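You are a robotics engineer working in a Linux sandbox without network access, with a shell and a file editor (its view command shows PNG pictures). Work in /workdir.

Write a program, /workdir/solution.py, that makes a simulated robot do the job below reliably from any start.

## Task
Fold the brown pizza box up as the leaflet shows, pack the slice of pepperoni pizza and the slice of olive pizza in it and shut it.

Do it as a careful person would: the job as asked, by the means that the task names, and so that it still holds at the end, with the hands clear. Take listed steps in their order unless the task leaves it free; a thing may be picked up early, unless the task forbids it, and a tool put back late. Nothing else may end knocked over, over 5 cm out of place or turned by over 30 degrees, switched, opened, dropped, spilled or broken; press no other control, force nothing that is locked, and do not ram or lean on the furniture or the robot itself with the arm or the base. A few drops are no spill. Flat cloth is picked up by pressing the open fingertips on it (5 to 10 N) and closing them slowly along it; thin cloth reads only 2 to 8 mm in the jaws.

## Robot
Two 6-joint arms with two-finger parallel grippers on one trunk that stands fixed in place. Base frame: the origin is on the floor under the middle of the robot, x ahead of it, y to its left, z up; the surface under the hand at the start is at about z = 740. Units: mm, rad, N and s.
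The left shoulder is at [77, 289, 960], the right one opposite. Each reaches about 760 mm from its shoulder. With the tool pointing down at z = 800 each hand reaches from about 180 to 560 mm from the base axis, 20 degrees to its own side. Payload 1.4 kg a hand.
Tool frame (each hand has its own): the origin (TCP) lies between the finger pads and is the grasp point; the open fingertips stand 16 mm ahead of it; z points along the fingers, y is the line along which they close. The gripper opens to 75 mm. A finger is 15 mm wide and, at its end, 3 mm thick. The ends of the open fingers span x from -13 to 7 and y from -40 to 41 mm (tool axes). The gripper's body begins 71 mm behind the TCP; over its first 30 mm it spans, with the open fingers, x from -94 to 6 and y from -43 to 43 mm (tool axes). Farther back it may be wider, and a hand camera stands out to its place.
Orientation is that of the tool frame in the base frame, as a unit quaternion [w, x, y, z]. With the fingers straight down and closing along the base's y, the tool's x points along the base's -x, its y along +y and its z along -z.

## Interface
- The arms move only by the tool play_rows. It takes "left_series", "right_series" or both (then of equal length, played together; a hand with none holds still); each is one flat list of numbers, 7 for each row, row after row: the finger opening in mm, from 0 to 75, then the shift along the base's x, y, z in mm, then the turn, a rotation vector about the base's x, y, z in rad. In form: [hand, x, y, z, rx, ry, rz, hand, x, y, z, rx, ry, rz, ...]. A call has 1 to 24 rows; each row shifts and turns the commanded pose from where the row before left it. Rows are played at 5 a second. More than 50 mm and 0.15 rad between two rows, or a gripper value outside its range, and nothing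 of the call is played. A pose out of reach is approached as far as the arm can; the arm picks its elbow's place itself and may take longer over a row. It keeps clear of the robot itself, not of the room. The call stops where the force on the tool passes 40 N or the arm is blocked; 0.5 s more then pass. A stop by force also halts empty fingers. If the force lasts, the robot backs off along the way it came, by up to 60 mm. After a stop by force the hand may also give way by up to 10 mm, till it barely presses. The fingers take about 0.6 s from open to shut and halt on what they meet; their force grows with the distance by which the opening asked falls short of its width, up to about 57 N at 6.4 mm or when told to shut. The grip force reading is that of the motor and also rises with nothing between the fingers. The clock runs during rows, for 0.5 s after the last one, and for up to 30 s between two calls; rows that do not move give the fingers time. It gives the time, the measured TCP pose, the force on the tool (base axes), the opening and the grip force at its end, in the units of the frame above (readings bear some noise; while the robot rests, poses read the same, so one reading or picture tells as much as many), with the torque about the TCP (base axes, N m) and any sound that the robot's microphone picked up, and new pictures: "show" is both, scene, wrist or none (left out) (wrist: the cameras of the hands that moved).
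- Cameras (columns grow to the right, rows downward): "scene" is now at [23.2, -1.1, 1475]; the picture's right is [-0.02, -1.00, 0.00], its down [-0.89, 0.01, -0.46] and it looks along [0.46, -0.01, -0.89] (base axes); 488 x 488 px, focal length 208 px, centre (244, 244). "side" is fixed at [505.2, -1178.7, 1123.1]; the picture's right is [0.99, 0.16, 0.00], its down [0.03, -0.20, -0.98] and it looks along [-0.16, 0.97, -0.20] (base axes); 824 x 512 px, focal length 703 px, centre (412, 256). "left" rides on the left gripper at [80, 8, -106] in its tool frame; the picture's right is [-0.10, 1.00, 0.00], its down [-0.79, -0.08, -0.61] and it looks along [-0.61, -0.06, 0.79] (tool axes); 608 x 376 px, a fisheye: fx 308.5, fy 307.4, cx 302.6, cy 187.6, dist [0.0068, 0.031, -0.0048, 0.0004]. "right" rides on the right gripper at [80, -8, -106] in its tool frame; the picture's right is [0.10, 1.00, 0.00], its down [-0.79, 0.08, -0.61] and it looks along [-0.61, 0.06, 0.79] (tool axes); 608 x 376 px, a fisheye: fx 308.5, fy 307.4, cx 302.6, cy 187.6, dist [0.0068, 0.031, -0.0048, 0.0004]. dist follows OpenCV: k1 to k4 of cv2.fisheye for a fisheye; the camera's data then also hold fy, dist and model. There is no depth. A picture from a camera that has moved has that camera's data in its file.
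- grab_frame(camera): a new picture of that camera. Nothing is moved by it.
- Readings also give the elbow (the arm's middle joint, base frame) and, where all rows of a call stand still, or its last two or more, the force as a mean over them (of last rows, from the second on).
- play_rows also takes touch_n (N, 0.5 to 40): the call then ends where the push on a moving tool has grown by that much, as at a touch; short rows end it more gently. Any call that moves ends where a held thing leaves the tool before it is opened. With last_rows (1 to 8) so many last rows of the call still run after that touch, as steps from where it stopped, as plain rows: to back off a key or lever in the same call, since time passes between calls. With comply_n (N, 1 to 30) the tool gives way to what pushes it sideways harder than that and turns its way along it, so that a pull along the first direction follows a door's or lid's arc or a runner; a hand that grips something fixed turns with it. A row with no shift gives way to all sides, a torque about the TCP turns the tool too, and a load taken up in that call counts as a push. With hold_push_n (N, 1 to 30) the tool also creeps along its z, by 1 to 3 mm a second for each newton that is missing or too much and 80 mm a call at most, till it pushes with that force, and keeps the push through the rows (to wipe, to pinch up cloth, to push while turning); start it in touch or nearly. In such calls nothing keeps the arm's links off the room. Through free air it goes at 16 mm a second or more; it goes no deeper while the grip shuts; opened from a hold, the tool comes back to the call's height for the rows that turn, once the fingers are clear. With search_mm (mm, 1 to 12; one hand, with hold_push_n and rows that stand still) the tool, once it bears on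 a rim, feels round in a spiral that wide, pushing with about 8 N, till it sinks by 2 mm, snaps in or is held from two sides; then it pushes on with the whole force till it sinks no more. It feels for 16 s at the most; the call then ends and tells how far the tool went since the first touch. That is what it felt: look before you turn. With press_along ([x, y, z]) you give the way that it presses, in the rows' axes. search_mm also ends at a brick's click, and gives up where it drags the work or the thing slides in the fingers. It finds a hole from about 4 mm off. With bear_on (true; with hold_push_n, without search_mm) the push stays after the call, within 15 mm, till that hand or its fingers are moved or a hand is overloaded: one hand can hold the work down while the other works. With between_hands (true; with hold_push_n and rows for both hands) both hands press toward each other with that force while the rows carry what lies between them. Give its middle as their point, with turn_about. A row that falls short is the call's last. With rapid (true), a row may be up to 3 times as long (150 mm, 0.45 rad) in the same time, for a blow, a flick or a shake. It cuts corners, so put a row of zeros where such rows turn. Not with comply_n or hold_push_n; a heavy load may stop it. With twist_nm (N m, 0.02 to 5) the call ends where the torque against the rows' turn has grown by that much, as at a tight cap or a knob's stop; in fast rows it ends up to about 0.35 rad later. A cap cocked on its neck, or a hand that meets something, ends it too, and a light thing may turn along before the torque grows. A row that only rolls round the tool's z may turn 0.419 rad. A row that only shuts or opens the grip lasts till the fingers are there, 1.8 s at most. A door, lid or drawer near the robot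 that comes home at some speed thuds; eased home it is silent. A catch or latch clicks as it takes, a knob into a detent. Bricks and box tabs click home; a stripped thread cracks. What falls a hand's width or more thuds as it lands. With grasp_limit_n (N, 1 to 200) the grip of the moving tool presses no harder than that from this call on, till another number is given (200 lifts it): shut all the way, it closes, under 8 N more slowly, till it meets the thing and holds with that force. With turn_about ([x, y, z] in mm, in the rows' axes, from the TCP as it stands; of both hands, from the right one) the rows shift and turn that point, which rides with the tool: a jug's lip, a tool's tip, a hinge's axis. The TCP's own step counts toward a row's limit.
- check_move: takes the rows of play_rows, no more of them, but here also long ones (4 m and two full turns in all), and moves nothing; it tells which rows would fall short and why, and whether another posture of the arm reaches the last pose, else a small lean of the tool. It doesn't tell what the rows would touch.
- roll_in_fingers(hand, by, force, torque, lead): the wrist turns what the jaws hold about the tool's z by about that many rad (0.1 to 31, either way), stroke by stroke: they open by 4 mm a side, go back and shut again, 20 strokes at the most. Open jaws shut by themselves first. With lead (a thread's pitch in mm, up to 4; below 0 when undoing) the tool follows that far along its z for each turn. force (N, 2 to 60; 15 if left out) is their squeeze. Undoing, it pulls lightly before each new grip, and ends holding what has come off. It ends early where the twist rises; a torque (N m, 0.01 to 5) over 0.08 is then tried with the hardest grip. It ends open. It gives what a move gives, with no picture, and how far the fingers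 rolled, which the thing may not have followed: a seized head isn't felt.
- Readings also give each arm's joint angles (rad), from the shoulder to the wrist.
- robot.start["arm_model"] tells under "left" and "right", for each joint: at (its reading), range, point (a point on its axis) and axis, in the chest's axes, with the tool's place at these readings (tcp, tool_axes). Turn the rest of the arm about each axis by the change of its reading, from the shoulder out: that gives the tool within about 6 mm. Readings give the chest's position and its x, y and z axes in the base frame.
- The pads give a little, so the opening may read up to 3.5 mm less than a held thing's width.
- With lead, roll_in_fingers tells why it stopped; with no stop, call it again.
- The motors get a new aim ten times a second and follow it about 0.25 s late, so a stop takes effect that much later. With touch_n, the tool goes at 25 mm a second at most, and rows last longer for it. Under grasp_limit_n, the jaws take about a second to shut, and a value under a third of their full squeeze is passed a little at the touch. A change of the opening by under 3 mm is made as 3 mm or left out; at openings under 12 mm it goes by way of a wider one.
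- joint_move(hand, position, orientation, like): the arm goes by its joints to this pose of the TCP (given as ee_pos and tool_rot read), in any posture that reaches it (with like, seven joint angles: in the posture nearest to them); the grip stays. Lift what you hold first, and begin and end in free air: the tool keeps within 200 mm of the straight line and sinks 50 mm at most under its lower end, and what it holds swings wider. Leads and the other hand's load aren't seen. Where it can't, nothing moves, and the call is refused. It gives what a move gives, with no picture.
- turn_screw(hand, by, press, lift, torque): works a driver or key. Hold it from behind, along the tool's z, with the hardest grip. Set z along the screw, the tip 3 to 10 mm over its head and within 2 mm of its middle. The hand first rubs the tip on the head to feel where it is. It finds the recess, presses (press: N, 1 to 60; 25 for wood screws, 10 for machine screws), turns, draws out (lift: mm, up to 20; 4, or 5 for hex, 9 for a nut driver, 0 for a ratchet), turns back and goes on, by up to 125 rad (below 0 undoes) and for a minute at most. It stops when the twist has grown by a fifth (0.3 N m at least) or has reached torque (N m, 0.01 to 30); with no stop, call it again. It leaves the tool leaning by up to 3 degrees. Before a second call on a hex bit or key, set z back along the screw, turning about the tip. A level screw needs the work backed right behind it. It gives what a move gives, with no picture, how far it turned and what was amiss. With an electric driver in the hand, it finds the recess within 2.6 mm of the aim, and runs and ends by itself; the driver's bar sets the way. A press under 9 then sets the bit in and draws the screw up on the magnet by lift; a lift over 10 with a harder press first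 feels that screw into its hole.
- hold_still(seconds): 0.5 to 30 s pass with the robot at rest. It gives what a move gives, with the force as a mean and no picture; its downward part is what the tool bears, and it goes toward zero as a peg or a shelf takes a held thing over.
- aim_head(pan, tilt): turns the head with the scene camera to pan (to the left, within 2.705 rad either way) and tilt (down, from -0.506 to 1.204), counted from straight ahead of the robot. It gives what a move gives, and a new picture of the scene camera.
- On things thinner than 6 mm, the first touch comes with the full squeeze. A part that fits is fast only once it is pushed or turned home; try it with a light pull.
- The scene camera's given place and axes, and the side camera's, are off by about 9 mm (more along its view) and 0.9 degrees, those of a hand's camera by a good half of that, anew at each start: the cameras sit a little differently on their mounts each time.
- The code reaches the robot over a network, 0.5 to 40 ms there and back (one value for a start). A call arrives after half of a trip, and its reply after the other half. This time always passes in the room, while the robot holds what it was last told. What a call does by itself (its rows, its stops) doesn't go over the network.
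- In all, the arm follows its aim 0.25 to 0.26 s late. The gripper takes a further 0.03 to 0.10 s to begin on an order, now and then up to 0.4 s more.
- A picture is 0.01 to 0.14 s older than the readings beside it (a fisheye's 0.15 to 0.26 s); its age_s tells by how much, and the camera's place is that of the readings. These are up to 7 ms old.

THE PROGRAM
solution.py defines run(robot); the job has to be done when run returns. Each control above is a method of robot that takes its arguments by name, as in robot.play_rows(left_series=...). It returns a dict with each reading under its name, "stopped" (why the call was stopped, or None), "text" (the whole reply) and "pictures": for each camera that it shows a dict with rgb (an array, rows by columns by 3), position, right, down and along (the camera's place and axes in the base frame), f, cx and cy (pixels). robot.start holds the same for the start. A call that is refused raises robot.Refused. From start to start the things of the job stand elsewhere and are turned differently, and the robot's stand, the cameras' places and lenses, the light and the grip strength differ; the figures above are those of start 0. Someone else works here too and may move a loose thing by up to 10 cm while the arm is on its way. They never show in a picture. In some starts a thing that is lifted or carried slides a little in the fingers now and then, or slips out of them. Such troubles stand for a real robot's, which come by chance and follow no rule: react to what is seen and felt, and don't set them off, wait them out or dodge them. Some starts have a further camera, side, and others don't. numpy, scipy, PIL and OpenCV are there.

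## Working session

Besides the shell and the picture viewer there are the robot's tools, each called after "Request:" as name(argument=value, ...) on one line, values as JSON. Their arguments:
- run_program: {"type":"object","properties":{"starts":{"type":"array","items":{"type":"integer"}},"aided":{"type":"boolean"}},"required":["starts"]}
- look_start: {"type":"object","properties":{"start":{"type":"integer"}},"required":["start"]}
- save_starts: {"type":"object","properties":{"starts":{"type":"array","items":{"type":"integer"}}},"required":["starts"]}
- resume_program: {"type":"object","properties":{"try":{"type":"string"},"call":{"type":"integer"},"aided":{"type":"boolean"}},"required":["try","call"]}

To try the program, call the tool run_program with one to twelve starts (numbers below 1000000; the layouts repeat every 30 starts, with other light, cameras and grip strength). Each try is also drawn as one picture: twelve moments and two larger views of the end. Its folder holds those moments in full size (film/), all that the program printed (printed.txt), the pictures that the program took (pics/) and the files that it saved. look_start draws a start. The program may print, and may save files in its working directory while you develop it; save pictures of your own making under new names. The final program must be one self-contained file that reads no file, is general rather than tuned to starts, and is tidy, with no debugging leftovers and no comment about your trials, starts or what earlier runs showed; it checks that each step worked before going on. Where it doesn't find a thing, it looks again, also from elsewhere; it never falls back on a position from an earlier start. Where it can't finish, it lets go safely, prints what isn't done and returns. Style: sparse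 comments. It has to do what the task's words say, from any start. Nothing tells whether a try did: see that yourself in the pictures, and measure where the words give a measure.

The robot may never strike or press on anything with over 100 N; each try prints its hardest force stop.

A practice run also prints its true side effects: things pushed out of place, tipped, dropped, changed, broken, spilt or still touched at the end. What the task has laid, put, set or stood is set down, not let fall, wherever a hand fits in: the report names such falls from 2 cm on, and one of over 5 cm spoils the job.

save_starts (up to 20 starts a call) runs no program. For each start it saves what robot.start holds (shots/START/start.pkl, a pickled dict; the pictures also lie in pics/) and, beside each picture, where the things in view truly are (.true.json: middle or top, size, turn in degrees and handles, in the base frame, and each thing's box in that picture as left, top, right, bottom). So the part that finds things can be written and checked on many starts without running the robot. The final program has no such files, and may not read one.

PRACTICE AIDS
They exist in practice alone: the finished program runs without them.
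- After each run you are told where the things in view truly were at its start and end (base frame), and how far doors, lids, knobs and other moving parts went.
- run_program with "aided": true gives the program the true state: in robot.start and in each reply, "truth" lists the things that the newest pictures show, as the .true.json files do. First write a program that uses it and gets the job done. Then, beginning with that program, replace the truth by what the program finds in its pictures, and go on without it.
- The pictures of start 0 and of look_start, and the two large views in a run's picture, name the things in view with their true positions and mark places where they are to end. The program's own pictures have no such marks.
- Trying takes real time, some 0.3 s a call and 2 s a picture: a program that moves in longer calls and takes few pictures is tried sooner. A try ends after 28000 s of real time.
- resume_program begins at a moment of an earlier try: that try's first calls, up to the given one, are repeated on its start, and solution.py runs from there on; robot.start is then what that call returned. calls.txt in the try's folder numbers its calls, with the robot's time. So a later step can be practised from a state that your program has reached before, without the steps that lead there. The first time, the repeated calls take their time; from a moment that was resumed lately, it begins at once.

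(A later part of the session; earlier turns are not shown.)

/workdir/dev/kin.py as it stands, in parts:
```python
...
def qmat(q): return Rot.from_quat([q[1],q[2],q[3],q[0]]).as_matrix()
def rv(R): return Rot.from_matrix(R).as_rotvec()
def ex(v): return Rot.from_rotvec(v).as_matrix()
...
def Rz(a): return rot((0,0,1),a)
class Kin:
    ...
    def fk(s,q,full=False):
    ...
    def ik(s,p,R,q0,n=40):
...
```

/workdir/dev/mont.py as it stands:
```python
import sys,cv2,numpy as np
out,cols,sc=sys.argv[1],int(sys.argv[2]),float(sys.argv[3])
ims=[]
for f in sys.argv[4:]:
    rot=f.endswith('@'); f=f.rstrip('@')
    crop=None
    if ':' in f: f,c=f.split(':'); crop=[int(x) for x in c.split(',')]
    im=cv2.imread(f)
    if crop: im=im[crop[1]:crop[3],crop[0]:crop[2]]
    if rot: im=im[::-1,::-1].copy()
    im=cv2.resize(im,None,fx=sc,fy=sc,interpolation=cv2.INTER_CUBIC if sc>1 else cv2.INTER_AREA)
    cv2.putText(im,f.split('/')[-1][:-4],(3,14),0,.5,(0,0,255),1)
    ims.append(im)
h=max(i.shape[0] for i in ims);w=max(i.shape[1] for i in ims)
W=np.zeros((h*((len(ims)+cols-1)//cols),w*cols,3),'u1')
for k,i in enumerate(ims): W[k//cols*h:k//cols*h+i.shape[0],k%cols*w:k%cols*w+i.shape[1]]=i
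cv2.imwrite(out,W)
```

```bash
cd /workdir && cat > dev/an1.py <<'E'
import pickle,sys
from kin import *
np.set_printoptions(precision=1,suppress=True,linewidth=200)
log=pickle.load(open(sys.argv[1],'rb'))
st=log[0][2];K={h:Kin(st,h) for h in('left','right')}
prev={}
for i,(h,C,r) in enumerate(log[1:int(sys.argv[2])]):
    q=np.array(r[h+'_joint angles'])[J]
    p,R=K[h].fk(q)
    qc,e=K[h].ik(*C[h],q)
    dq=(qc-prev.get(h,qc));prev[h]=qc
    print(i,h[0],'fk',p-r[h+'_ee_pos'],'err',r[h+'_ee_pos']-C[h][0],'dir',''.join('+' if d>0.001 else '-' if d<-.001 else '0' for d in dq),'qc-q',np.round((qc-q)*1000).astype(int),'F',r[h+'_force'])
E
python3 dev/an1.py runs/004_start25/log.pkl 50; python3 dev/mont.py dev/m.png 3 1 $(ls runs/004_start25/pics/*left.png | sed -n 2,10p)
```

```text
0 r fk [ 0.   0.  -0.5] err [  1.4   3.2 -10.5] dir 000000 qc-q [ -6 -21 -23  21   4 -30] F [0.2, -0.4, -1.2]
1 l fk [-0.   0.3  0. ] err [-3.8  2.8 -3.4] dir 000000 qc-q [ -2 -13   7 -25 -14  19] F [0.6, -0.1, 0.3]
2 l fk [0.1 0.3 0.2] err [-0.5  1.  -3. ] dir 000000 qc-q [  1 -13   4  -6  -3  14] F [1.0, -0.4, -0.2]
3 l fk [-0.3 -0.2  0.1] err [ 1.  -3.8 -0.5] dir ++-++- qc-q [  1  26 -40  47  24  -4] F [-2.5, 0.4, -0.4]
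4 l fk [-0.5 -0.  -0.2] err [-1.2 -1.3  3.2] dir 000000 qc-q [  1  24 -26  16  12  -4] F [-2.4, 0.0, -0.2]
5 l fk [-0.2  0.   0.1] err [ 4.   4.2 -5.9] dir --++-+ qc-q [ -2 -29  27  -4 -28  20] F [0.9, 0.2, 0.4]
6 l fk [0.1 0.1 0.3] err [ 3.6  1.7 -4.7] dir 000000 qc-q [ -2 -27  24  -4 -13  11] F [1.2, 0.6, -0.5]
7 l fk [-0.2  0.2 -0.1] err [-3.3 -1.4 -1.3] dir +-+-+- qc-q [  5 -17  19 -32  20 -25] F [0.6, -0.4, 0.5]
8 l fk [ 0.1  0.3 -0. ] err [-1.4 -0.3 -1.4] dir 000000 qc-q [  3 -15  14 -20   8  -9] F [0.6, -0.9, 0.3]
9 l fk [ 0.5 -0.1  0.6] err [-8.3  2.2  0.4] dir -+---+ qc-q [-10  17 -15 -15 -12  29] F [-2.8, -0.2, -0.2]
10 l fk [ 0.3  0.  -0.1] err [-6.9  0.4  1.2] dir 000000 qc-q [-10  15 -13 -13 -10   3] F [-0.7, 0.4, 0.1]
11 l fk [-0.3 -0.1 -0.2] err [-5.9 -0.7  2.1] dir -+-+-- qc-q [-12  18 -16  -6 -10  -1] F [-2.4, 0.6, -0.2]
12 l fk [-0.2 -0.4  0.1] err [-3.6 -0.7  2.1] dir -+-+-- qc-q [-10  17 -16   2  -9  -4] F [-2.0, 0.6, 0.6]
13 l fk [0.3 0.2 0.3] err [-1.1 -2.5  4.5] dir -+-+-- qc-q [ -9  21 -13  10 -10  -8] F [-1.7, 1.4, 0.7]
14 l fk [0.6 0.2 0.4] err [-0.1 -3.1  3.9] dir -+-+-- qc-q [-10  17 -10  13 -11 -12] F [-2.4, 0.2, -0.3]
15 l fk [ 0.3  0.6 -0.5] err [-0.3 -2.3  5. ] dir -+-+-- qc-q [ -7  19 -12  11 -10 -10] F [-1.6, 0.5, -0.5]
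16 l fk [-0.2  0.3 -0.1] err [ 0.2 -2.8  4.7] dir -+-+-- qc-q [ -9  18 -11  10 -10 -11] F [-2.5, 0.4, -0.8]
17 l fk [-0.4  0.2 -0.3] err [ 4.7 -2.9  4.9] dir +-+-++ qc-q [-5  2 14  0 -8 -7] F [0.7, -1.0, 0.0]
18 l fk [0.5 0.1 0.5] err [ 2.6 -1.4 -0.4] dir +-+-++ qc-q [ -3 -12  19  -8  -7  -3] F [0.8, -0.6, -0.3]
19 l fk [ 0.3 -0.   0.4] err [-1.6  1.4 -8. ] dir +-+-++ qc-q [  0 -28  14 -14  -6   2] F [2.9, -0.5, -0.2]
20 l fk [-0.1 -0.1 -0.1] err [-1.2  2.5 -6.6] dir +-+-++ qc-q [  2 -25  12 -15  -4   6] F [1.7, 0.0, 0.3]
21 l fk [-0.4  0.4 -0.2] err [-0.2  2.3 -5.4] dir +-+-++ qc-q [  4 -25  17 -19  -3   8] F [1.3, -0.3, 0.2]
22 l fk [-0.1 -0.4  0.2] err [-0.5  3.2 -6.2] dir +-+-++ qc-q [  5 -25  15 -17  -1   8] F [2.3, 0.1, -1.2]
23 l fk [ 0.  -0.2  0.2] err [-0.1  0.3 -5.4] dir --+--- qc-q [ -2 -25  18 -16  -5  -2] F [1.1, -1.4, 0.0]
24 l fk [ 0.2 -0.4  0.4] err [-0.7 -0.4 -5.1] dir --+--- qc-q [ -5 -24  19 -17  -7  -7] F [1.6, 0.0, 0.1]
25 l fk [ 0.4 -0.2 -0. ] err [-0.6 -0.6 -6.1] dir --+--- qc-q [ -6 -29  20 -16 -10  -8] F [1.6, -1.0, 0.6]
26 l fk [-0.1 -0.   0.3] err [-0.4 -0.5 -5.5] dir --+--- qc-q [ -5 -25  18 -17  -9  -8] F [1.6, 0.1, -0.5]
27 l fk [ 0.   0.3 -0. ] err [-1.4 -0.3 -5.6] dir --+--- qc-q [ -4 -24  14 -16  -9  -9] F [1.2, -0.8, 0.1]
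28 l fk [ 0.1 -0.1  0.6] err [-1.3  0.2 -5.4] dir --+--- qc-q [ -4 -22  14 -16  -8  -6] F [1.1, -1.0, 0.5]
29 l fk [-0.1 -0.1 -0.3] err [-2.   3.5 -5.3] dir ++-+++ qc-q [  5 -19   7 -14  -4   7] F [0.9, 0.3, -0.5]
30 l fk [ 0.  -0.1 -0.2] err [-3.4  4.8 -5.3] dir ++-+++ qc-q [  8 -13  -1 -11   0  13] F [0.7, -0.5, 0.6]
31 l fk [-0.1  0.  -0.2] err [-5.5  3.1 -5.2] dir ++-+++ qc-q [ 3 -8 -8 -9  2  9] F [1.3, -0.1, -0.2]
32 l fk [ 0.1  0.6 -0.1] err [-7.3  2.9 -5.2] dir ++-+++ qc-q [  4  -2 -16  -6   6  10] F [0.4, 1.5, -1.1]
33 l fk [-0.   0.  -0.1] err [-4.   2.6 -1.5] dir ++-+++ qc-q [  6   4 -11  -4  10  12] F [-0.2, 0.6, -0.4]
34 l fk [0.4 0.4 0.3] err [-4.   3.2 -0.5] dir ++-+++ qc-q [  9  10 -15  -1  11  12] F [-1.1, 0.3, 0.1]
35 l fk [-0.  0.  0.] err [-0.3  1.4 -2.1] dir 0--+00 qc-q [  7   1 -13  16  11  10] F [-0.3, 0.6, -0.4]
36 l fk [ 0.   0.1 -0.3] err [-2.8  2.2 -6.4] dir 0--+00 qc-q [  7  -7 -19  17  11   8] F [-0.9, -0.3, -0.2]
37 l fk [0.2 0.  0.5] err [-1.7  1.8 -7.7] dir 0--+00 qc-q [  7 -13 -13  16  11   8] F [-0.4, 0.6, -1.4]
38 l fk [0.4 0.1 0.4] err [-1.4  1.5 -9.2] dir 0--+00 qc-q [  7 -20  -8  13  11   8] F [-0.4, -0.6, -0.7]
39 l fk [0.6 0.1 0.2] err [ -1.6   1.5 -11.4] dir 0--+00 qc-q [  7 -28  -7  15  11   8] F [-0.6, 0.1, -1.3]
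40 l fk [ 0.2  0.2 -0. ] err [ -2.8   2.  -11.5] dir 0--+00 qc-q [  7 -25 -12  13  11   8] F [-0.4, -0.9, -0.8]
41 l fk [-0.5  0.6 -0.3] err [-3.2  2.1 -6.8] dir 0++-00 qc-q [  7 -18  -2  -8  11   8] F [1.0, 0.7, -0.4]
42 l fk [-0.2 -0.3  0.1] err [-2.2  1.7 -2. ] dir 0++-00 qc-q [  5 -10   9 -20  11   8] F [1.0, 0.1, -0.6]
43 l fk [-0.2 -0.   0. ] err [1.5 0.3 3.3] dir 0++-00 qc-q [  5  -3  18 -19   9   8] F [1.2, -0.4, -0.4]
44 l fk [ 0.   0.1 -0.2] err [1.6 0.1 6.1] dir 0++-00 qc-q [  5   4  19 -22   9   8] F [1.8, 0.5, 0.3]
45 l fk [-0.4  0.1 -0. ] err [ 2.3 -0.5  8.5] dir 0++-00 qc-q [  4  12  17 -21   9   6] F [0.6, 0.5, 0.2]
46 l fk [ 0.1 -0.   0.1] err [ 2.3 -0.6  9.6] dir 0++-00 qc-q [  4  17  15 -19   9   6] F [-0.2, -0.3, 0.8]
47 l fk [-0.  -0.2  0.2] err [ 8.7 -1.1  5.9] dir ++-+-- qc-q [  3  33 -32  59 -11 -10] F [-1.3, 0.3, -0.4]
48 l fk [-0.2  0.1 -0.1] err [0.8 2.9 5.4] dir 000000 qc-q [  3  32 -32  22  -9  -3] F [-2.0, 1.3, 0.2]
```

View /workdir/dev/m.png

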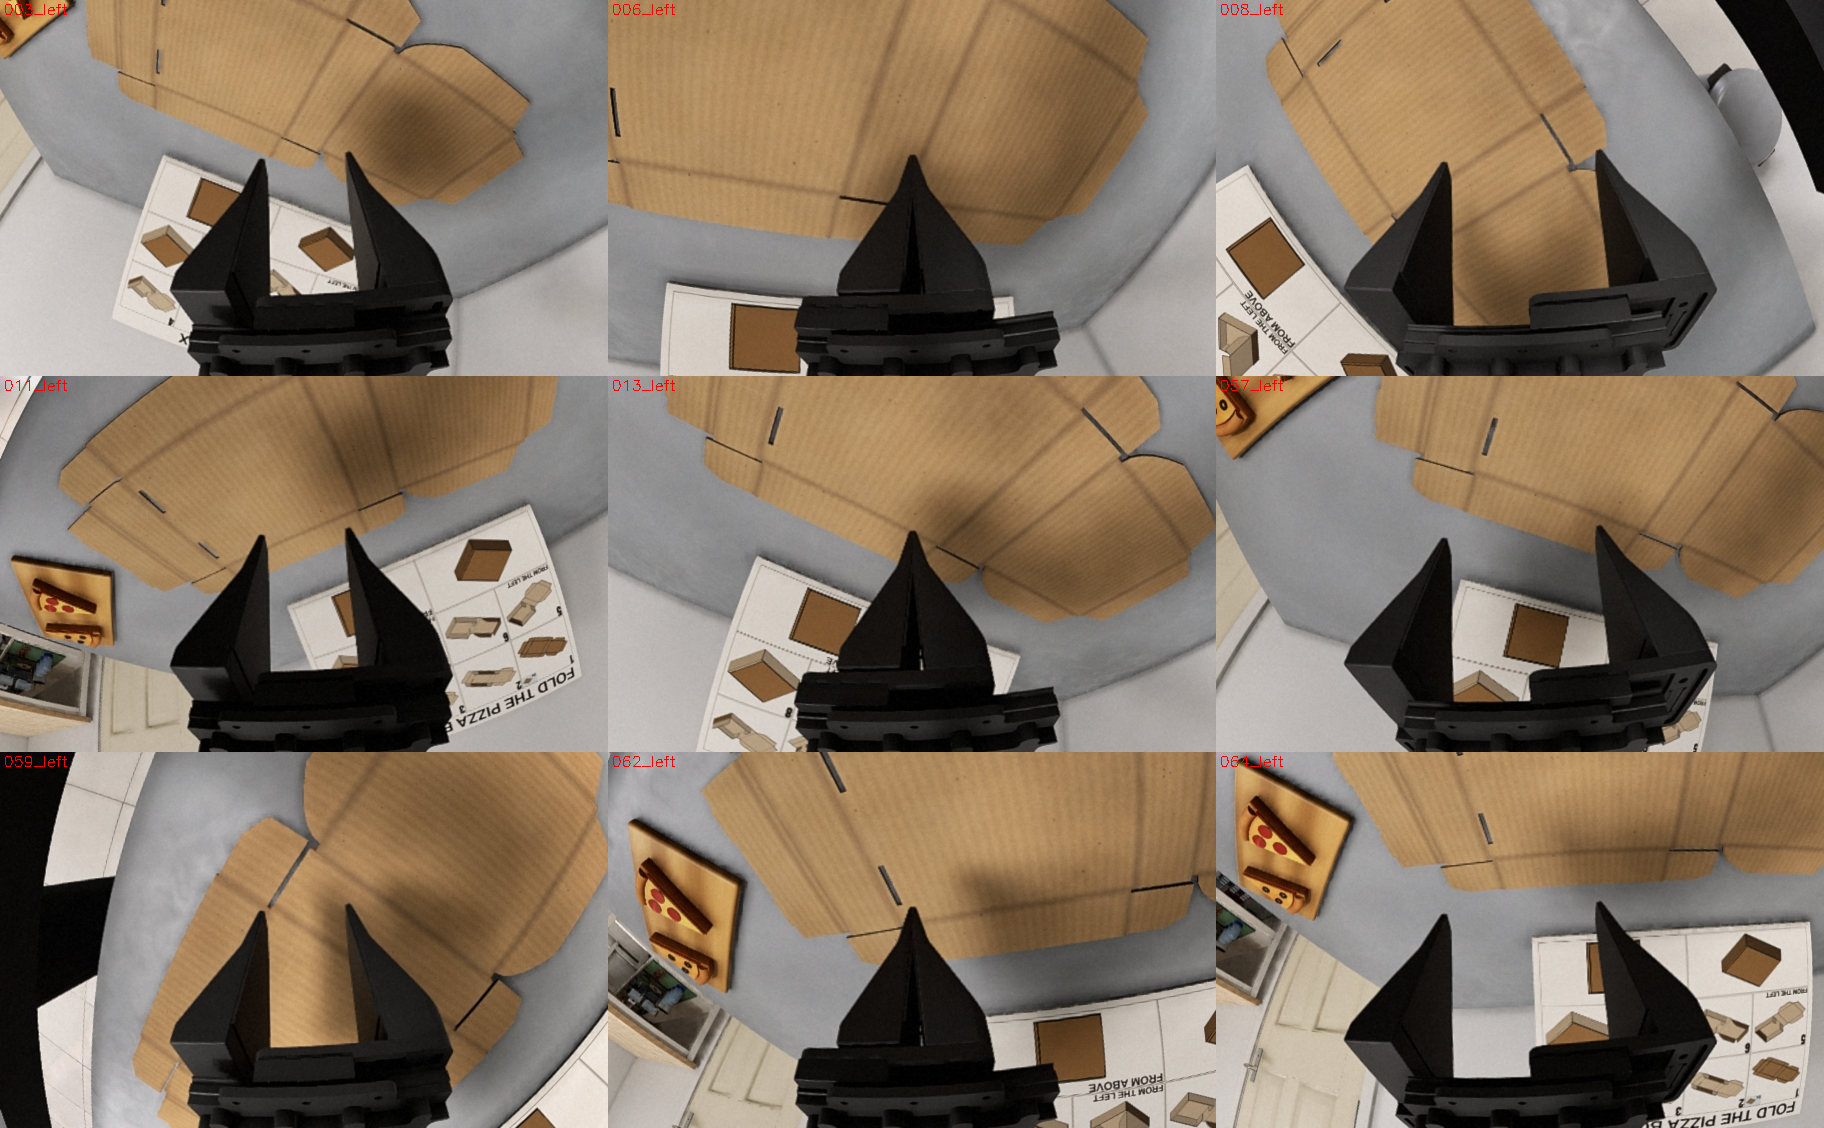

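```bash
cd /workdir && cat > dev/vis0.py <<'E'
import pickle,sys,cv2
from kin import *
from scipy.ndimage import map_coordinates,gaussian_filter
np.set_printoptions(precision=1,suppress=True,linewidth=200)
class Cam:
    def __init__(s,p):
        s.rgb=p['rgb'];s.p=np.array(p['position'],float)
        s.R=Rot.from_matrix(np.array([p['right'],p['down'],p['along']]).T).as_matrix()
        s.f=np.array([p['f'],p.get('fy',p['f'])]);s.c=np.array([p['cx'],p['cy']]);s.k=p['dist'] if p.get('model')=='fisheye' else None
    def px(s,P):
        Q=(P-s.p)@s.R
        if s.k is None: return Q[...,:2]/Q[...,2:]*s.f+s.c-.5
        r=np.hypot(Q[...,0],Q[...,1])+1e-9;t=np.arctan2(r,Q[...,2]);t2=t*t;k=s.k
        d=t*(1+t2*(k[0]+t2*(k[1]+t2*(k[2]+t2*k[3]))))
        return Q[...,:2]*(d/r)[...,None]*s.f+s.c-.5
half=[(0,-193.7),(82,-193.7),(83,-146.5),(89,-146.5),(124,-146.5),(134,-128),(134.8,-88),(134.8,88),(134,124),(124,142),(89,142),(83,146),(100,154),(113,172),(121,190),(121,295),(82,310),(80,313),(66,352),(0,352)]
OUT=np.array(half[1:-1]+[(-x,y) for x,y in half[1:-1][::-1]],float)
CRE=[((86.5,-85),(86.5,85)),((-86.5,-85),(-86.5,85)),((-80,91.5),(80,91.5)),((-80,139.7),(80,139.7)),((-25,-91.5),(25,-91.5)),((82,150),(82,305)),((-82,150),(-82,305)),((-75,312.8),(75,312.8))]
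def samples(step=5):
    S=[]
    for a,b,k in [(OUT[i],OUT[(i+1)%len(OUT)],0) for i in range(len(OUT))]+[(np.array(a),np.array(b),1) for a,b in CRE]:
        L=np.linalg.norm(b-a);n=int(L/step)
        for t in (np.arange(n)+.5)/max(n,1): S.append([*(a+(b-a)*t),*((b-a)/L),k])
    return np.array(S)
def fit(cam,c,yaw,dbg=None):
    S=samples();Rb=Rz(yaw)
    P=np.c_[S[:,:2],np.zeros(len(S))]@Rb.T+[c[0],c[1],742.8];T=np.c_[S[:,2:4],np.zeros(len(S))]@Rb.T
    im=gaussian_filter(cam.rgb.astype('f4'),(.7,.7,0));lum=im.mean(2);br=(im[...,0]-im[...,2])/(im[...,0]+im[...,2]+20)
    h,w=lum.shape
    for rng in(45,30,20,12,8,5,4,3,3):
        u=cam.px(P);t=cam.px(P+T)-u;sc=np.linalg.norm(t,axis=1);t/=sc[:,None];n=np.c_[-t[:,1],t[:,0]]
        o=cam.px(P+np.cross(T,[0,0,1]))-u;sn=(o*n).sum(1);n*=np.sign(sn)[:,None];sn=np.abs(sn)
        s=np.arange(-rng,rng+.1,.25 if rng<9 else 1)
        def at(I,off): 
            X=u[:,None]+n[:,None]*(s[None]+np.reshape(off,(-1,1)))[...,None]
            return map_coordinates(I,[X[...,1],X[...,0]],order=1,mode='nearest')
        d=im[...,0]-im[...,2]
        g=(at(d,-1)-at(d,1))/(at(lum,-3)+20)*(at(lum,4)>55)
        wv=np.maximum(sn*4,2)
        gc=(np.minimum(at(lum,-wv),at(lum,wv))-(at(lum,0)+at(lum,wv/4)+at(lum,-wv/4))/3)/(at(lum,0)+20)*(at(br,0)>.15)*4*(rng<9)
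        g=np.where(S[:,4:5]==0,g,gc)
        k=g.argmax(1);e=s[k];ok=(g.max(1)>.12)&(u[:,0]>4)&(u[:,0]<w-4)&(u[:,1]>4)&(u[:,1]<h-4)&(k>0)&(k<len(s)-1)
        tgt=u+n*e[:,None]
        for it in range(4):
            u=cam.px(P);res=((tgt-u)*n).sum(1);Jm=[]
            p0,R0=cam.p,cam.R
            for i in range(6):
                v=np.eye(6)[i];cam.p=p0+v[:3]*.1;cam.R=ex(v[3:]*.001)@R0;Jm.append(((cam.px(P)-u)*n).sum(1))
            Jm=np.array(Jm).T;wt=ok/(1+(res/(rng/5))**2)**(1 if it<2 else 2)
            dx=np.linalg.solve((Jm.T*wt)@Jm+np.eye(6)*.002*rng,(Jm.T*wt)@res)
            cam.p=p0+dx[:3]*.1;cam.R=ex(dx[3:]*.001)@R0
    if dbg is not None:
        I=cam.rgb.copy()
        for a,k in zip(cam.px(P),ok&(np.abs(res)<1.5)): cv2.circle(I,tuple(np.int32(np.round(a))),1,(0,255,0) if k else (255,0,0),-1)
        dbg.append(I)
    return ok.sum(),np.median(np.abs(res[ok]))
def boxpose(s):
    import json,glob
    T={}
    for f in glob.glob(f'/workdir/shots/{s%30}/pics/*.true.json'):
        for t in json.load(open(f))['things']: T[t['name']]=t
    return T['brown pizza box']['centre'],np.radians(T['brown pizza box']['yaw'])
if __name__=='__main__':
  acc=0;ws=0
  for s in(25,26):
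    log=pickle.load(open(f'runs/004_start{s}/log.pkl','rb'));c,yaw=boxpose(s);dbg=[];out=[]
    for i,(h,C,r) in enumerate(log[1:]):
        if h in r['pictures']:
            cam=Cam(r['pictures'][h]);p0,R0=cam.p,cam.R
            q=fit(cam,c,yaw,dbg)
            dR=cam.R@R0.T;tcp=np.array(r[h+'_ee_pos']);Rt=qmat(r[h+'_tool_rot'])
            print(s,i,h[0],q[0],round(q[1],2),'dcam',cam.p-p0,'dtcp',cam.p+dR@(tcp-p0)-tcp,'rot',np.degrees(rv(dR)),'tool',np.degrees(Rt.T@rv(dR)))
            out.append((i+1,cam.p,cam.R,q))
            if q[1]<.6:
                X,Y=np.meshgrid(np.arange(-210,370,1/3),np.arange(-150,150,1/3))
                P=np.stack([Y,X,0*X],-1)@Rz(yaw).T+[c[0],c[1],742.8];u=cam.px(P).astype('f4')
                I=cv2.remap(cam.rgb,u[...,0],u[...,1],cv2.INTER_CUBIC).astype('f4');D=np.linalg.norm(P-cam.p,axis=2)
                m=np.zeros(cam.rgb.shape[:2],'f4');m[3:145,3:-3]=1;m[3:-3,3:110]=1;m[3:-3,520:-3]=1
                w=cv2.remap(m,u[...,0],u[...,1],0)*((cam.p[2]-742)/D)**3*(200/D)**3
                acc=acc+I*w[...,None];ws=ws+w
    pickle.dump(out,open(f'dev/pnp{s}.pkl','wb'))
    cv2.imwrite(f'dev/dbg{s}.png',np.vstack([np.hstack(dbg[i:i+3]) for i in(0,3,15,18)])[...,::-1])
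  I=(acc/(ws[...,None]+1e-9)).astype('u1')
  for x,y in OUT: cv2.circle(I,(int((y+210)*3),int((x+150)*3)),2,(0,0,255),-1)
  cv2.imwrite('dev/o.png',I[...,::-1])
E
python3 dev/vis0.py
```

```text
25 2 l 405 0.26 dcam [-8.1 -5.4  1.5] dtcp [-9.4 -0.2 -0.1] rot [2.4 1.  1. ] tool [-2.8 -0.1 -0.3]
25 4 l 298 0.51 dcam [-2.3 -6.8  8.4] dtcp [-3.9 -1.7  9. ] rot [2.5 0.7 0.5] tool [-2.6  0.1 -0.4]
25 6 l 241 0.45 dcam [  0.2 -10.9   7.4] dtcp [-2.6 -4.5  7.7] rot [ 2.9  1.3 -0. ] tool [-2.6 -1.6 -0.9]
25 8 l 373 0.48 dcam [-9.   1.6  6.6] dtcp [-8.4  7.6  3.6] rot [2.8 0.4 1.4] tool [-2.5  1.9 -0.3]
25 10 l 400 0.51 dcam [-5.2 -6.4  2.3] dtcp [-6.5 -0.5  2.5] rot [2.9 0.6 1. ] tool [-2.9 -0.9 -0.2]
25 48 l 326 0.46 dcam [-4.8 -4.4  2.7] dtcp [-4.9  3.2  2.9] rot [3.4 0.  1.2] tool [-3.3 -1.  -0.8]
25 50 l 260 0.51 dcam [ 3.4 -3.4 16.1] dtcp [ 2.3  3.8 14. ] rot [ 3.2  0.4 -0.3] tool [-1.2  3.  -0.4]
25 52 l 191 0.52 dcam [-4.8  5.2  7.6] dtcp [-4.6 10.9  3.7] rot [3.1 0.3 0.6] tool [-2.8  1.4 -0.6]
25 54 l 247 0.49 dcam [-6.8  1.9  2.7] dtcp [-6.1  8.  -0.3] rot [2.9 0.4 1.4] tool [-3.   0.9 -0.5]
25 56 l 384 0.29 dcam [-2.6 -3.2 13.1] dtcp [-1.4  3.5 12.5] rot [ 3.  -0.5  0.5] tool [-2.5  1.9 -0.3]
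25 94 l 391 0.28 dcam [-3.1 -9.  -2. ] dtcp [-2.7 -5.   3.1] rot [ 3.  -0.6  0.2] tool [-1.7 -2.5  0.1]
25 96 l 196 0.48 dcam [ 0.5 -8.5  5.8] dtcp [ 0.1 -3.   7.9] rot [ 2.7  0.3 -0.4] tool [-2.3 -1.4 -0.5]
25 98 l 347 0.49 dcam [ 1.1 -8.9  4.2] dtcp [-2.6 -2.2  4.3] rot [2.8 1.5 1.4] tool [-2.8 -1.9 -0.8]
25 100 l 345 0.28 dcam [-3.3 -8.5  4.6] dtcp [-5.5 -4.2  5.4] rot [2.2 1.  0.6] tool [-2.3 -0.9 -0.2]
25 103 r 412 0.26 dcam [-20.   12.8   0.6] dtcp [-16.5  12.1   5.4] rot [ 1.9 -1.3 -1.6] tool [ 0.1 -2.3  1.6]
25 105 r 226 0.3 dcam [-2.8 18.9  2.9] dtcp [-0.8 19.1  5.8] rot [ 2.2 -2.2 -1.3] tool [-2.3 -1.3  2.2]
25 107 r 419 0.28 dcam [-21.1   9.5   6.4] dtcp [-16.4   9.5   8.2] rot [ 0.5 -1.6 -1.3] tool [ 1.  -1.8  0.5]
25 109 r 210 0.27 dcam [-19.5  -6.4   0.9] dtcp [-14.5  -3.5   2.3] rot [ 1.3 -1.3 -1.9] tool [ 1.6 -0.6  2. ]
25 111 r 287 0.31 dcam [-23.6  -5.9  -1.6] dtcp [-18.9  -1.3   0.8] rot [ 2.3 -1.6 -1.4] tool [ 1.7 -1.3  2.2]
25 149 r 392 0.27 dcam [-18.   13.8   5.5] dtcp [-13.8  13.2   7.7] rot [ 0.5 -1.5 -1.3] tool [ 0.6 -1.8  0.8]
25 151 r 345 0.47 dcam [-18.7 -11.7   1.8] dtcp [-14.2  -7.8   3.1] rot [ 1.6 -1.1 -1.9] tool [ 1.7 -0.5  2. ]
25 153 r 376 0.28 dcam [-22.4   3.2  -2.3] dtcp [-19.2   4.2   1.5] rot [ 1.7 -0.9 -1.2] tool [ 0.9 -1.5  1.3]
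25 155 r 373 0.27 dcam [-17.1 -13.5   2.3] dtcp [-12.3  -9.9   3.2] rot [ 1.3 -1.3 -1.8] tool [ 2.1 -0.1  1.5]
25 157 r 332 0.27 dcam [-21.9  -0.1   5.2] dtcp [-17.5   1.3   6.2] rot [ 0.8 -1.5 -1.2] tool [ 1.6 -1.2  0.6]
25 195 r 393 0.27 dcam [-18.7  17.1  -3.3] dtcp [-12.7  17.8   0.4] rot [ 1.3 -2.5 -1.7] tool [-0.  -2.7  1.8]
25 197 r 386 0.26 dcam [-22.8  -1.5  -2.6] dtcp [-18.7   0.3   1. ] rot [ 1.7 -1.  -1.5] tool [ 1.3 -1.4  1.7]
25 199 r 367 0.27 dcam [-18.5  -8.3  -2. ] dtcp [-14.8  -4.8   1. ] rot [ 2.  -0.8 -1.6] tool [ 1.3 -1.   2.1]
25 201 r 245 0.49 dcam [-24.4   4.1  -1.8] dtcp [-19.9   6.3   1. ] rot [ 1.6 -1.5 -1.3] tool [ 1.2 -1.3  1.8]
26 2 l 395 0.45 dcam [-3.9  5.  -1.1] dtcp [-1.   2.9  3.1] rot [ 3.  -2.1 -3.1] tool [-1.1 -2.   4.2]
26 4 l 274 0.51 dcam [0.9 3.6 5.7] dtcp [3.9 0.  6.9] rot [ 1.1 -0.5 -4.1] tool [-0.8 -1.4  4. ]
26 6 l 273 0.28 dcam [-8.2  4.6 -4.6] dtcp [-0.9  4.2 -2.6] rot [ 1.2 -2.7 -4.7] tool [-0.5 -2.2  5. ]
26 8 l 320 0.47 dcam [ 2.4 -1.   9.2] dtcp [ 2.3 -2.1  9.9] rot [ 2.8 -1.9 -2.8] tool [-2.3 -0.7  3.7]
26 10 l 345 0.5 dcam [-4.4  2.8 -0.3] dtcp [-0.2  0.6  4.4] rot [ 2.8 -2.  -3.4] tool [-0.7 -2.3  4.2]
26 48 l 266 0.49 dcam [-2.7  3.1 -2.3] dtcp [1.7 1.3 1.9] rot [ 2.2 -2.7 -3.3] tool [-1.2 -2.6  3.9]
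26 50 l 221 0.48 dcam [10.6 -8.1  4.2] dtcp [ 9.8 -7.2  3.9] rot [ 0.5 -1.2 -4.6] tool [-2.7  0.3  3.9]
26 52 l 159 0.45 dcam [ 4.6  5.  -0.1] dtcp [5.1 2.1 2.5] rot [ 1.4 -3.3 -4. ] tool [-2.  -1.5  4.7]
26 54 l 210 0.47 dcam [ 0.6  3.2 -0.3] dtcp [1.8 0.8 3.4] rot [ 2.4 -3.2 -2.9] tool [-1.8 -2.   4.1]
26 56 l 329 0.47 dcam [ 3.  -6.7  5.7] dtcp [ 4.8 -7.9  7. ] rot [ 1.5 -1.7 -3.7] tool [-2.7 -1.3  3.1]
26 94 l 394 0.45 dcam [-8.2 -0.6  0.9] dtcp [-1.8 -3.8  4.8] rot [ 1.9 -1.  -3.8] tool [ 0.7 -2.4  3.5]
26 96 l 212 0.49 dcam [-3.1  4.4  0.9] dtcp [3.7 2.4 1.9] rot [ 0.3 -1.5 -4.8] tool [-0.5 -2.4  4.4]
26 98 l 333 0.47 dcam [-6.6  3.8  0.1] dtcp [-1.6  3.   4.1] rot [ 2.3 -1.7 -3.2] tool [ 0.1 -1.5  4. ]
26 100 l 353 0.3 dcam [-8.3  2.5 -0.6] dtcp [-2.2  0.5  3.7] rot [ 2.2 -1.6 -3.8] tool [ 0.2 -2.2  4.1]
26 103 r 428 0.27 dcam [ -6.1 -12.3   1. ] dtcp [ -5.1 -18.9  -6. ] rot [-0.1  4.5 -4.2] tool [-0.4  3.4  5.1]
26 105 r 197 0.26 dcam [-0.6 -3.  -1.2] dtcp [ -5.9 -11.1  -4.9] rot [ 0.5  1.9 -4.7] tool [1.9 1.7 4.4]
26 107 r 420 0.28 dcam [ -4.5 -11.    8. ] dtcp [ -3.2 -17.    1.4] rot [-2.5  4.5 -4.6] tool [-0.9  2.7  6.3]
26 109 r 189 0.3 dcam [  3.1 -16.4   1.1] dtcp [  4.7 -18.8  -0.9] rot [-2.2  3.  -5.6] tool [-3.6  1.8  5.4]
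26 111 r 443 0.26 dcam [ -4.2 -10.3   7.2] dtcp [ -5.1 -17.6   0.4] rot [-1.8  4.5 -4.6] tool [-0.5  3.3  5.8]
26 149 r 335 0.49 dcam [  4.2 -19.7   0.1] dtcp [  6.3 -21.2  -1.4] rot [-2.5  2.4 -5.5] tool [-3.5  1.6  5.3]
26 151 r 361 0.29 dcam [ -4.5 -15.   -0.7] dtcp [ -2.1 -19.6  -6. ] rot [-1.1  4.2 -4.2] tool [-2.1  3.2  4.6]
26 153 r 400 0.27 dcam [  4.9 -22.1  -2.1] dtcp [  7.6 -22.3  -3.6] rot [-2.8  3.2 -5.2] tool [-3.2  1.4  5.7]
26 155 r 335 0.27 dcam [  0.6 -15.1   4.9] dtcp [  3.2 -18.9  -0.2] rot [-3.5  3.7 -4.6] tool [-2.2  2.6  6. ]
26 157 r 359 0.28 dcam [-1.7 -6.1  4.5] dtcp [ -2.2 -15.8   1.2] rot [-1.9  2.  -5.8] tool [0.1 2.9 5.8]
26 195 r 355 0.26 dcam [ -0.7 -16.   -1.2] dtcp [  2.  -20.4  -5.8] rot [-1.7  3.9 -4.7] tool [-2.6  3.2  4.9]
26 197 r 300 0.26 dcam [  1.2 -15.9  -1. ] dtcp [  3.5 -19.1  -3.2] rot [-1.4  2.6 -5.2] tool [-3.2  2.2  4.6]
26 199 r 204 0.49 dcam [ 0.9 -9.9  4.4] dtcp [  1.6 -16.1   1.1] rot [-1.7  2.5 -5. ] tool [-2.6  3.3  4.1]
26 201 r 286 0.27 dcam [  0.9 -12.3   3.6] dtcp [  2.  -16.8   0.4] rot [-1.9  3.2 -5. ] tool [-3.3  2.7  4.5]
```

View /workdir/dev/o.png

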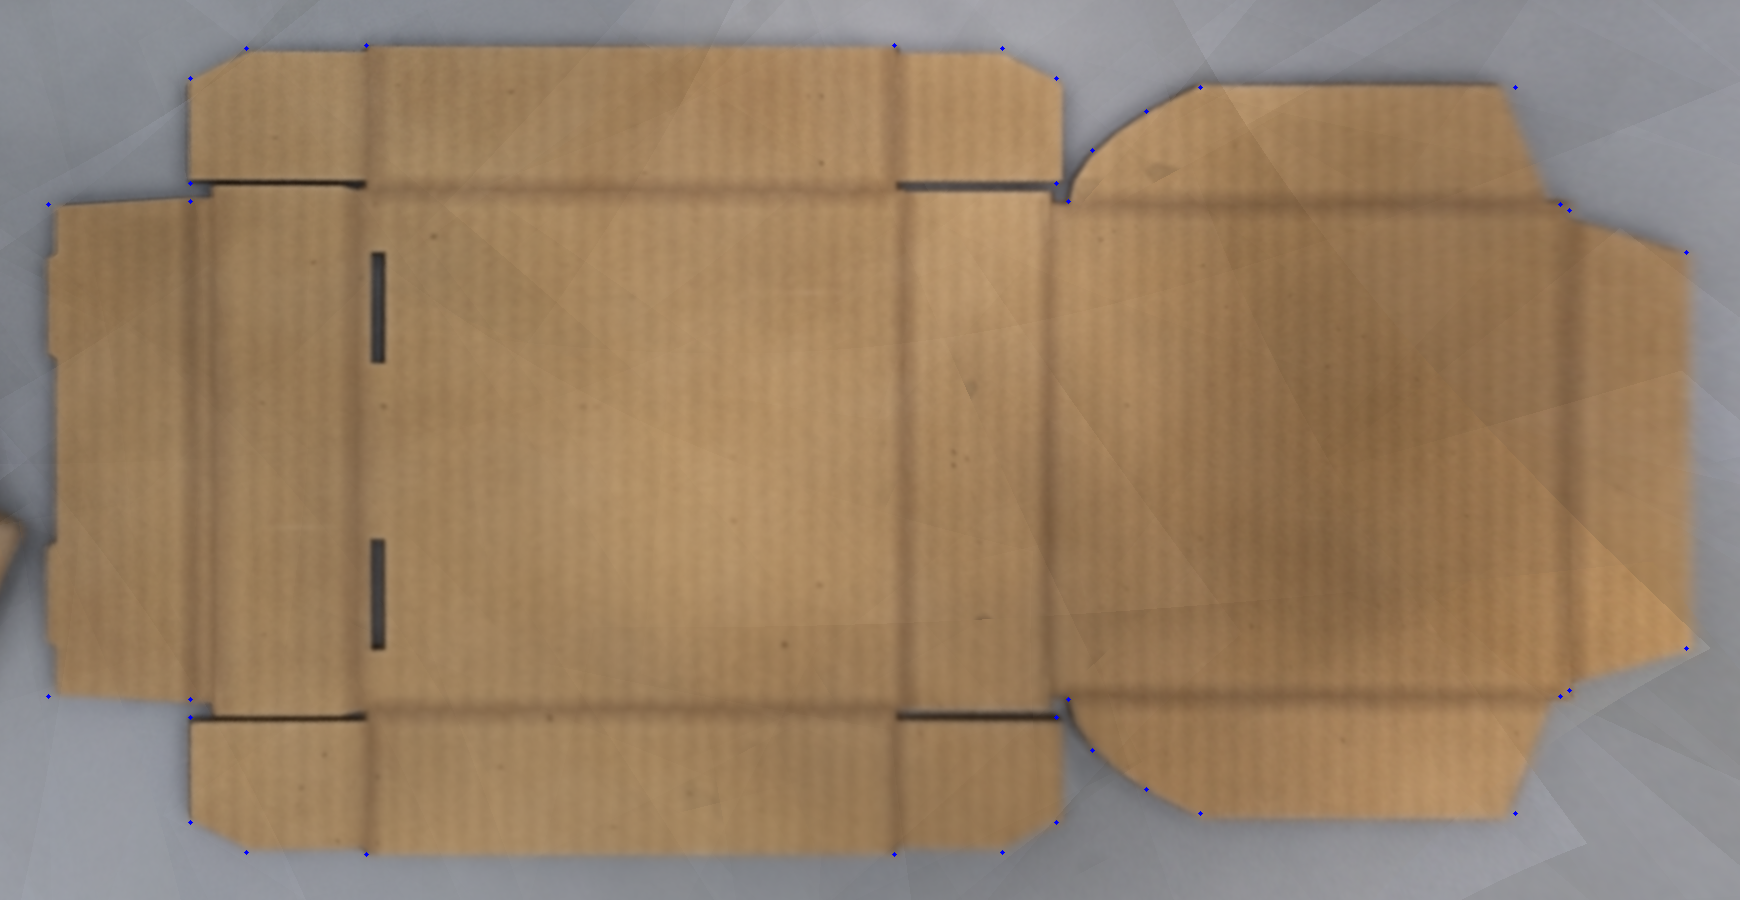

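```bash
cd /workdir && python3 - <<'E'
import re
s=open('dev/vis0.py').read()
s=re.sub(r'half=\[.*\]\n','half=[(0,0),(30,-191),(32,-193.7),(64,-193.7),(65.5,-191),(81.7,-191),(84,-146.5),(90,-146.5),(124,-146.5),(133,-129),(133,-88.3),(134.7,-88.3),(134.7,88.3),(132.7,88.3),(132.7,124.5),(123.5,144),(90,144),(83,146.5),(90,148.3),(100,154),(107,162.5),(113,172),(122,191),(122,290.5),(83,306),(82,313),(78,313),(66,353.5),(0,0)]\n',s)
open('dev/vis0.py','w').write(s)
E
python3 dev/vis0.py >/dev/null; cat > dev/an2.py <<'E'
from vis0 import *
from scipy.optimize import least_squares
M=np.array([0,1.47,.98,.47,.40,.75])
def grav(K,q):
    p,R,Jm,P=K.fk(q,True);A=Jm[3:].T
    C=[P[0],(P[1]+P[2])/2,(P[2]+P[3])/2,(P[3]+P[4])/2,P[5],p+R@[-35,0,-85]]
    return np.array([sum(M[j]*np.cross(C[j]-P[i],[0,0,-9.81e-3])@A[i] for j in range(i,6)) for i in range(6)])
for s in(25,26):
    log=pickle.load(open(f'runs/004_start{s}/log.pkl','rb'));pn=pickle.load(open(f'dev/pnp{s}.pkl','rb'))
    for h in('left','right'):
        K=Kin(log[0][2],h);D=[]
        for i,p,R,qq in pn:
            hh,C,r=log[i]
            if hh!=h: continue
            q=np.array(r[h+'_joint angles'])[J];q,_=K.ik(np.array(r[h+'_ee_pos']),K.fk(q)[1],q);cam=Cam(r['pictures'][h]);a,B=K.fk(q)
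            qc,_=K.ik(*C[h],q)
            D.append((q,B.T@(cam.p-a),B.T@cam.R,p,R,grav(K,q),np.sign(qc-q)))
        cp=np.mean([d[1] for d in D],0);cR=Rot.from_matrix([d[2] for d in D]).mean().as_matrix()
        def res(x,mode,pr=False):
            out=[]
            for q,_,_,p,R,g,sg in D:
                qq=q+x[:6]/1000
                if mode>=1: qq=qq+x[12:18]*g/1000
                if mode>=2: qq=qq+x[18:24]*np.tanh(g/.05)/1000
                if mode>=3: qq=qq+x[24:30]*sg/1000
                if mode>=4: qq=qq+x[30:36]*(q-K.at)/1000
                a,B=K.fk(qq);pc=a+B@(cp+x[6:9]);Rc=B@ex(x[9:12]/1000)@cR
                dR=R@Rc.T
                out.append(np.r_[p+dR@(a-pc)-a,rv(dR)*200])
            if pr: return np.array(out)
            return np.r_[np.ravel(out),x/np.r_[[40]*6,[4]*3,[8]*3,[10]*6,[10]*6,[10]*6,[20]*6]*.5]
        for mode in range(5):
            x=least_squares(res,np.zeros(36),args=(mode,)).x
            print(s,h,mode,'rms',np.sqrt((res(x,mode,1)**2).mean(0)).round(2).tolist(),x[:12+6*mode].round().astype(int).reshape(-1,6).tolist())
E
python3 dev/an2.py
```

```text
25 left 0 rms [1.86, 2.09, 1.86, 0.9, 0.84, 0.79] [[7, 23, -22, 20, 44, 15], [7, -1, -10, -5, 5, -1]]
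25 left 1 rms [1.66, 1.97, 0.86, 0.91, 1.0, 0.76] [[7, 38, -59, 22, 45, 15], [7, -1, -10, -3, 4, 0], [0, -1, 7, -4, -2, 6]]
25 left 2 rms [1.65, 1.86, 0.87, 0.8, 0.9, 0.69] [[7, 36, -55, 23, 45, 16], [8, -1, -10, -2, 6, 0], [0, -2, 7, -9, -29, 0], [0, 2, -3, 3, 6, 7]]
25 left 3 rms [1.12, 1.22, 0.59, 0.76, 0.81, 0.79] [[7, 24, -65, 25, 45, 17], [6, -2, -9, -3, 4, 1], [0, -1, 9, -12, -27, 0], [0, 1, -4, 3, 6, 0], [-5, -2, 0, -2, 0, -1]]
25 left 4 rms [0.59, 0.84, 0.69, 0.77, 0.68, 0.93] [[7, -10, -56, 23, 46, 17], [6, -2, -10, -1, 6, 1], [0, 4, 7, -21, -7, 0], [0, -1, -4, 6, 6, -3], [-4, -2, 0, 1, 0, -2], [-12, -23, 13, -4, 16, 3]]
25 right 0 rms [1.06, 1.16, 1.04, 0.57, 0.76, 0.72] [[13, -21, 37, -49, 14, 44], [5, 14, -4, -4, -5, -6]]
25 right 1 rms [1.01, 1.03, 0.63, 0.65, 0.46, 0.71] [[13, -54, 37, -47, 15, 45], [5, 14, -2, -5, -4, -6], [0, 2, 0, 7, 17, 5]]
25 right 2 rms [1.0, 1.02, 0.58, 0.71, 0.39, 0.64] [[13, -49, 38, -47, 15, 45], [5, 14, -2, -4, -4, -6], [0, 2, -1, 6, 10, 0], [0, -3, 2, 2, 1, 7]]
25 right 3 rms [0.79, 0.94, 0.55, 0.69, 0.34, 0.57] [[13, -42, 42, -47, 14, 45], [6, 14, -2, -4, -4, -6], [0, 2, -2, 8, 3, 0], [0, -3, 3, 2, 2, 7], [-2, -3, 1, -1, -1, -1]]
25 right 4 rms [0.69, 0.88, 0.44, 0.7, 0.38, 0.57] [[12, 13, 44, -53, 15, 44], [6, 14, -3, -4, -3, -6], [0, -4, -3, 11, 1, 0], [0, 1, 3, 2, 2, 6], [-2, 1, 1, 1, -1, -1], [1, 19, -12, -3, 0, -1]]
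26 left 0 rms [1.35, 1.31, 0.87, 1.32, 1.28, 0.63] [[23, -1, 16, -39, 32, -49], [-1, 1, -8, -7, -1, 1]]
26 left 1 rms [1.27, 1.24, 0.75, 1.28, 1.27, 0.59] [[23, -15, 1, -34, 33, -48], [-2, 1, -7, -7, 1, 1], [0, 1, 3, 0, 15, 3]]
26 left 2 rms [1.18, 1.27, 0.76, 1.23, 1.2, 0.54] [[24, -15, 0, -34, 33, -47], [-1, 1, -6, -7, 2, 1], [0, 1, 3, 4, -12, 0], [0, -1, 0, -2, 6, 3]]
26 left 3 rms [1.02, 0.82, 0.76, 1.27, 1.18, 0.51] [[24, -17, -1, -32, 33, -46], [-2, 1, -6, -6, 1, 1], [0, 1, 3, 4, -14, 0], [0, -1, 0, -1, 5, 2], [-3, 0, 0, 0, -1, -2]]
26 left 4 rms [0.89, 0.83, 0.75, 1.22, 1.21, 0.49] [[24, -34, 14, -30, 34, -46], [-2, 1, -7, -6, 2, 1], [0, 4, 0, 10, -5, 0], [0, -2, 1, -1, 6, 2], [-3, 0, 0, 0, -1, -2], [-1, -19, 7, 15, 12, 2]]
26 right 0 rms [1.07, 1.49, 0.8, 0.62, 0.78, 0.88] [[-24, 14, 1, 31, -8, 63], [5, -4, -6, -14, 11, 4]]
26 right 1 rms [0.9, 1.46, 0.79, 0.77, 0.52, 0.89] [[-24, 14, 3, 34, -8, 63], [5, -4, -4, -13, 11, 4], [0, 0, -1, 11, 8, 0]]
26 right 2 rms [0.89, 1.46, 0.78, 0.71, 0.42, 0.87] [[-24, 12, 3, 34, -7, 63], [5, -4, -4, -13, 12, 4], [0, 0, -1, 11, -13, 0], [0, 1, 0, 0, 5, 0]]
26 right 3 rms [0.88, 0.99, 0.74, 0.65, 0.34, 0.61] [[-23, 11, 3, 31, -8, 64], [5, -4, -6, -13, 12, 5], [0, 0, -1, 6, -12, 0], [0, 1, 0, 0, 6, -6], [-3, -2, -2, -2, 1, -2]]
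26 right 4 rms [0.88, 0.79, 0.74, 0.57, 0.36, 0.55] [[6, -9, 4, 30, -7, 63], [4, -5, -7, -13, 12, 5], [0, 2, 0, 7, -2, 0], [0, -1, 0, -1, 6, -7], [-2, -1, -1, -2, 1, -2], [-18, -4, 9, 10, 5, 1]]
```

```bash
cd /workdir && cat > dev/an3.py <<'E'
from vis0 import *
ims=[]
for s in [0,1,2,3,25,26]:
    r=pickle.load(open(f'shots/{s}/start.pkl','rb'));row=[]
    for h in('left','right'):
        cam=Cam(r['pictures'][h]);B=qmat(r[h+'_tool_rot']);a=np.array(r[h+'_ee_pos'])
        print(s,h,B.T@(cam.p-a),np.degrees(rv(B.T@cam.R)),cam.f,cam.c)
        I=cv2.resize(cam.rgb[120:376,100:540],None,fx=1.4,fy=1.4,interpolation=cv2.INTER_CUBIC)
        I=(255*(I/255.)**.6).astype('u1')
        for y in(-37.5,37.5):
            u=cam.px(a+B@[0,y,16]);cv2.circle(I,(int((u[0]-100)*1.4),int((u[1]-120)*1.4)),2,(0,255,0),-1)
        row.append(I)
    ims.append(np.vstack(row))
cv2.imwrite('dev/m.png',np.vstack([np.hstack(ims[:3]),np.hstack(ims[3:])])[...,::-1])
E
python3 dev/an3.py
```

```text
0 left [  78.8    7.7 -106.2] [-28.3 -31.4  91.7] [308.5 307.4] [302.6 187.6]
0 right [  80.3   -7.3 -106.6] [-30.5 -27.7  81.1] [308.5 307.4] [302.6 187.6]
1 left [  78.8    8.3 -106.1] [-28.5 -31.4  91.8] [308.5 307.4] [302.6 187.6]
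1 right [  78.1   -7.  -103.4] [-30.6 -27.7  81.2] [308.5 307.4] [302.6 187.6]
2 left [  78.7    7.7 -106.1] [-28.5 -31.4  91.7] [308.5 307.4] [302.6 187.6]
2 right [  80.1   -6.7 -106.3] [-30.7 -27.8  81. ] [308.5 307.4] [302.6 187.6]
3 left [  78.7    7.9 -105.8] [-28.4 -31.3  91.7] [308.5 307.4] [302.6 187.6]
3 right [  80.3   -6.7 -106.5] [-30.5 -27.7  81.1] [308.5 307.4] [302.6 187.6]
25 left [  78.7    8.1 -106. ] [-28.3 -31.5  91.9] [308.5 307.4] [302.6 187.6]
25 right [  80.4   -7.2 -106.2] [-30.6 -27.7  81.2] [308.5 307.4] [302.6 187.6]
26 left [  79.     8.  -106.1] [-28.6 -31.5  91.8] [308.5 307.4] [302.6 187.6]
26 right [  80.5   -7.  -106.4] [-30.7 -27.8  81.2] [308.5 307.4] [302.6 187.6]
```

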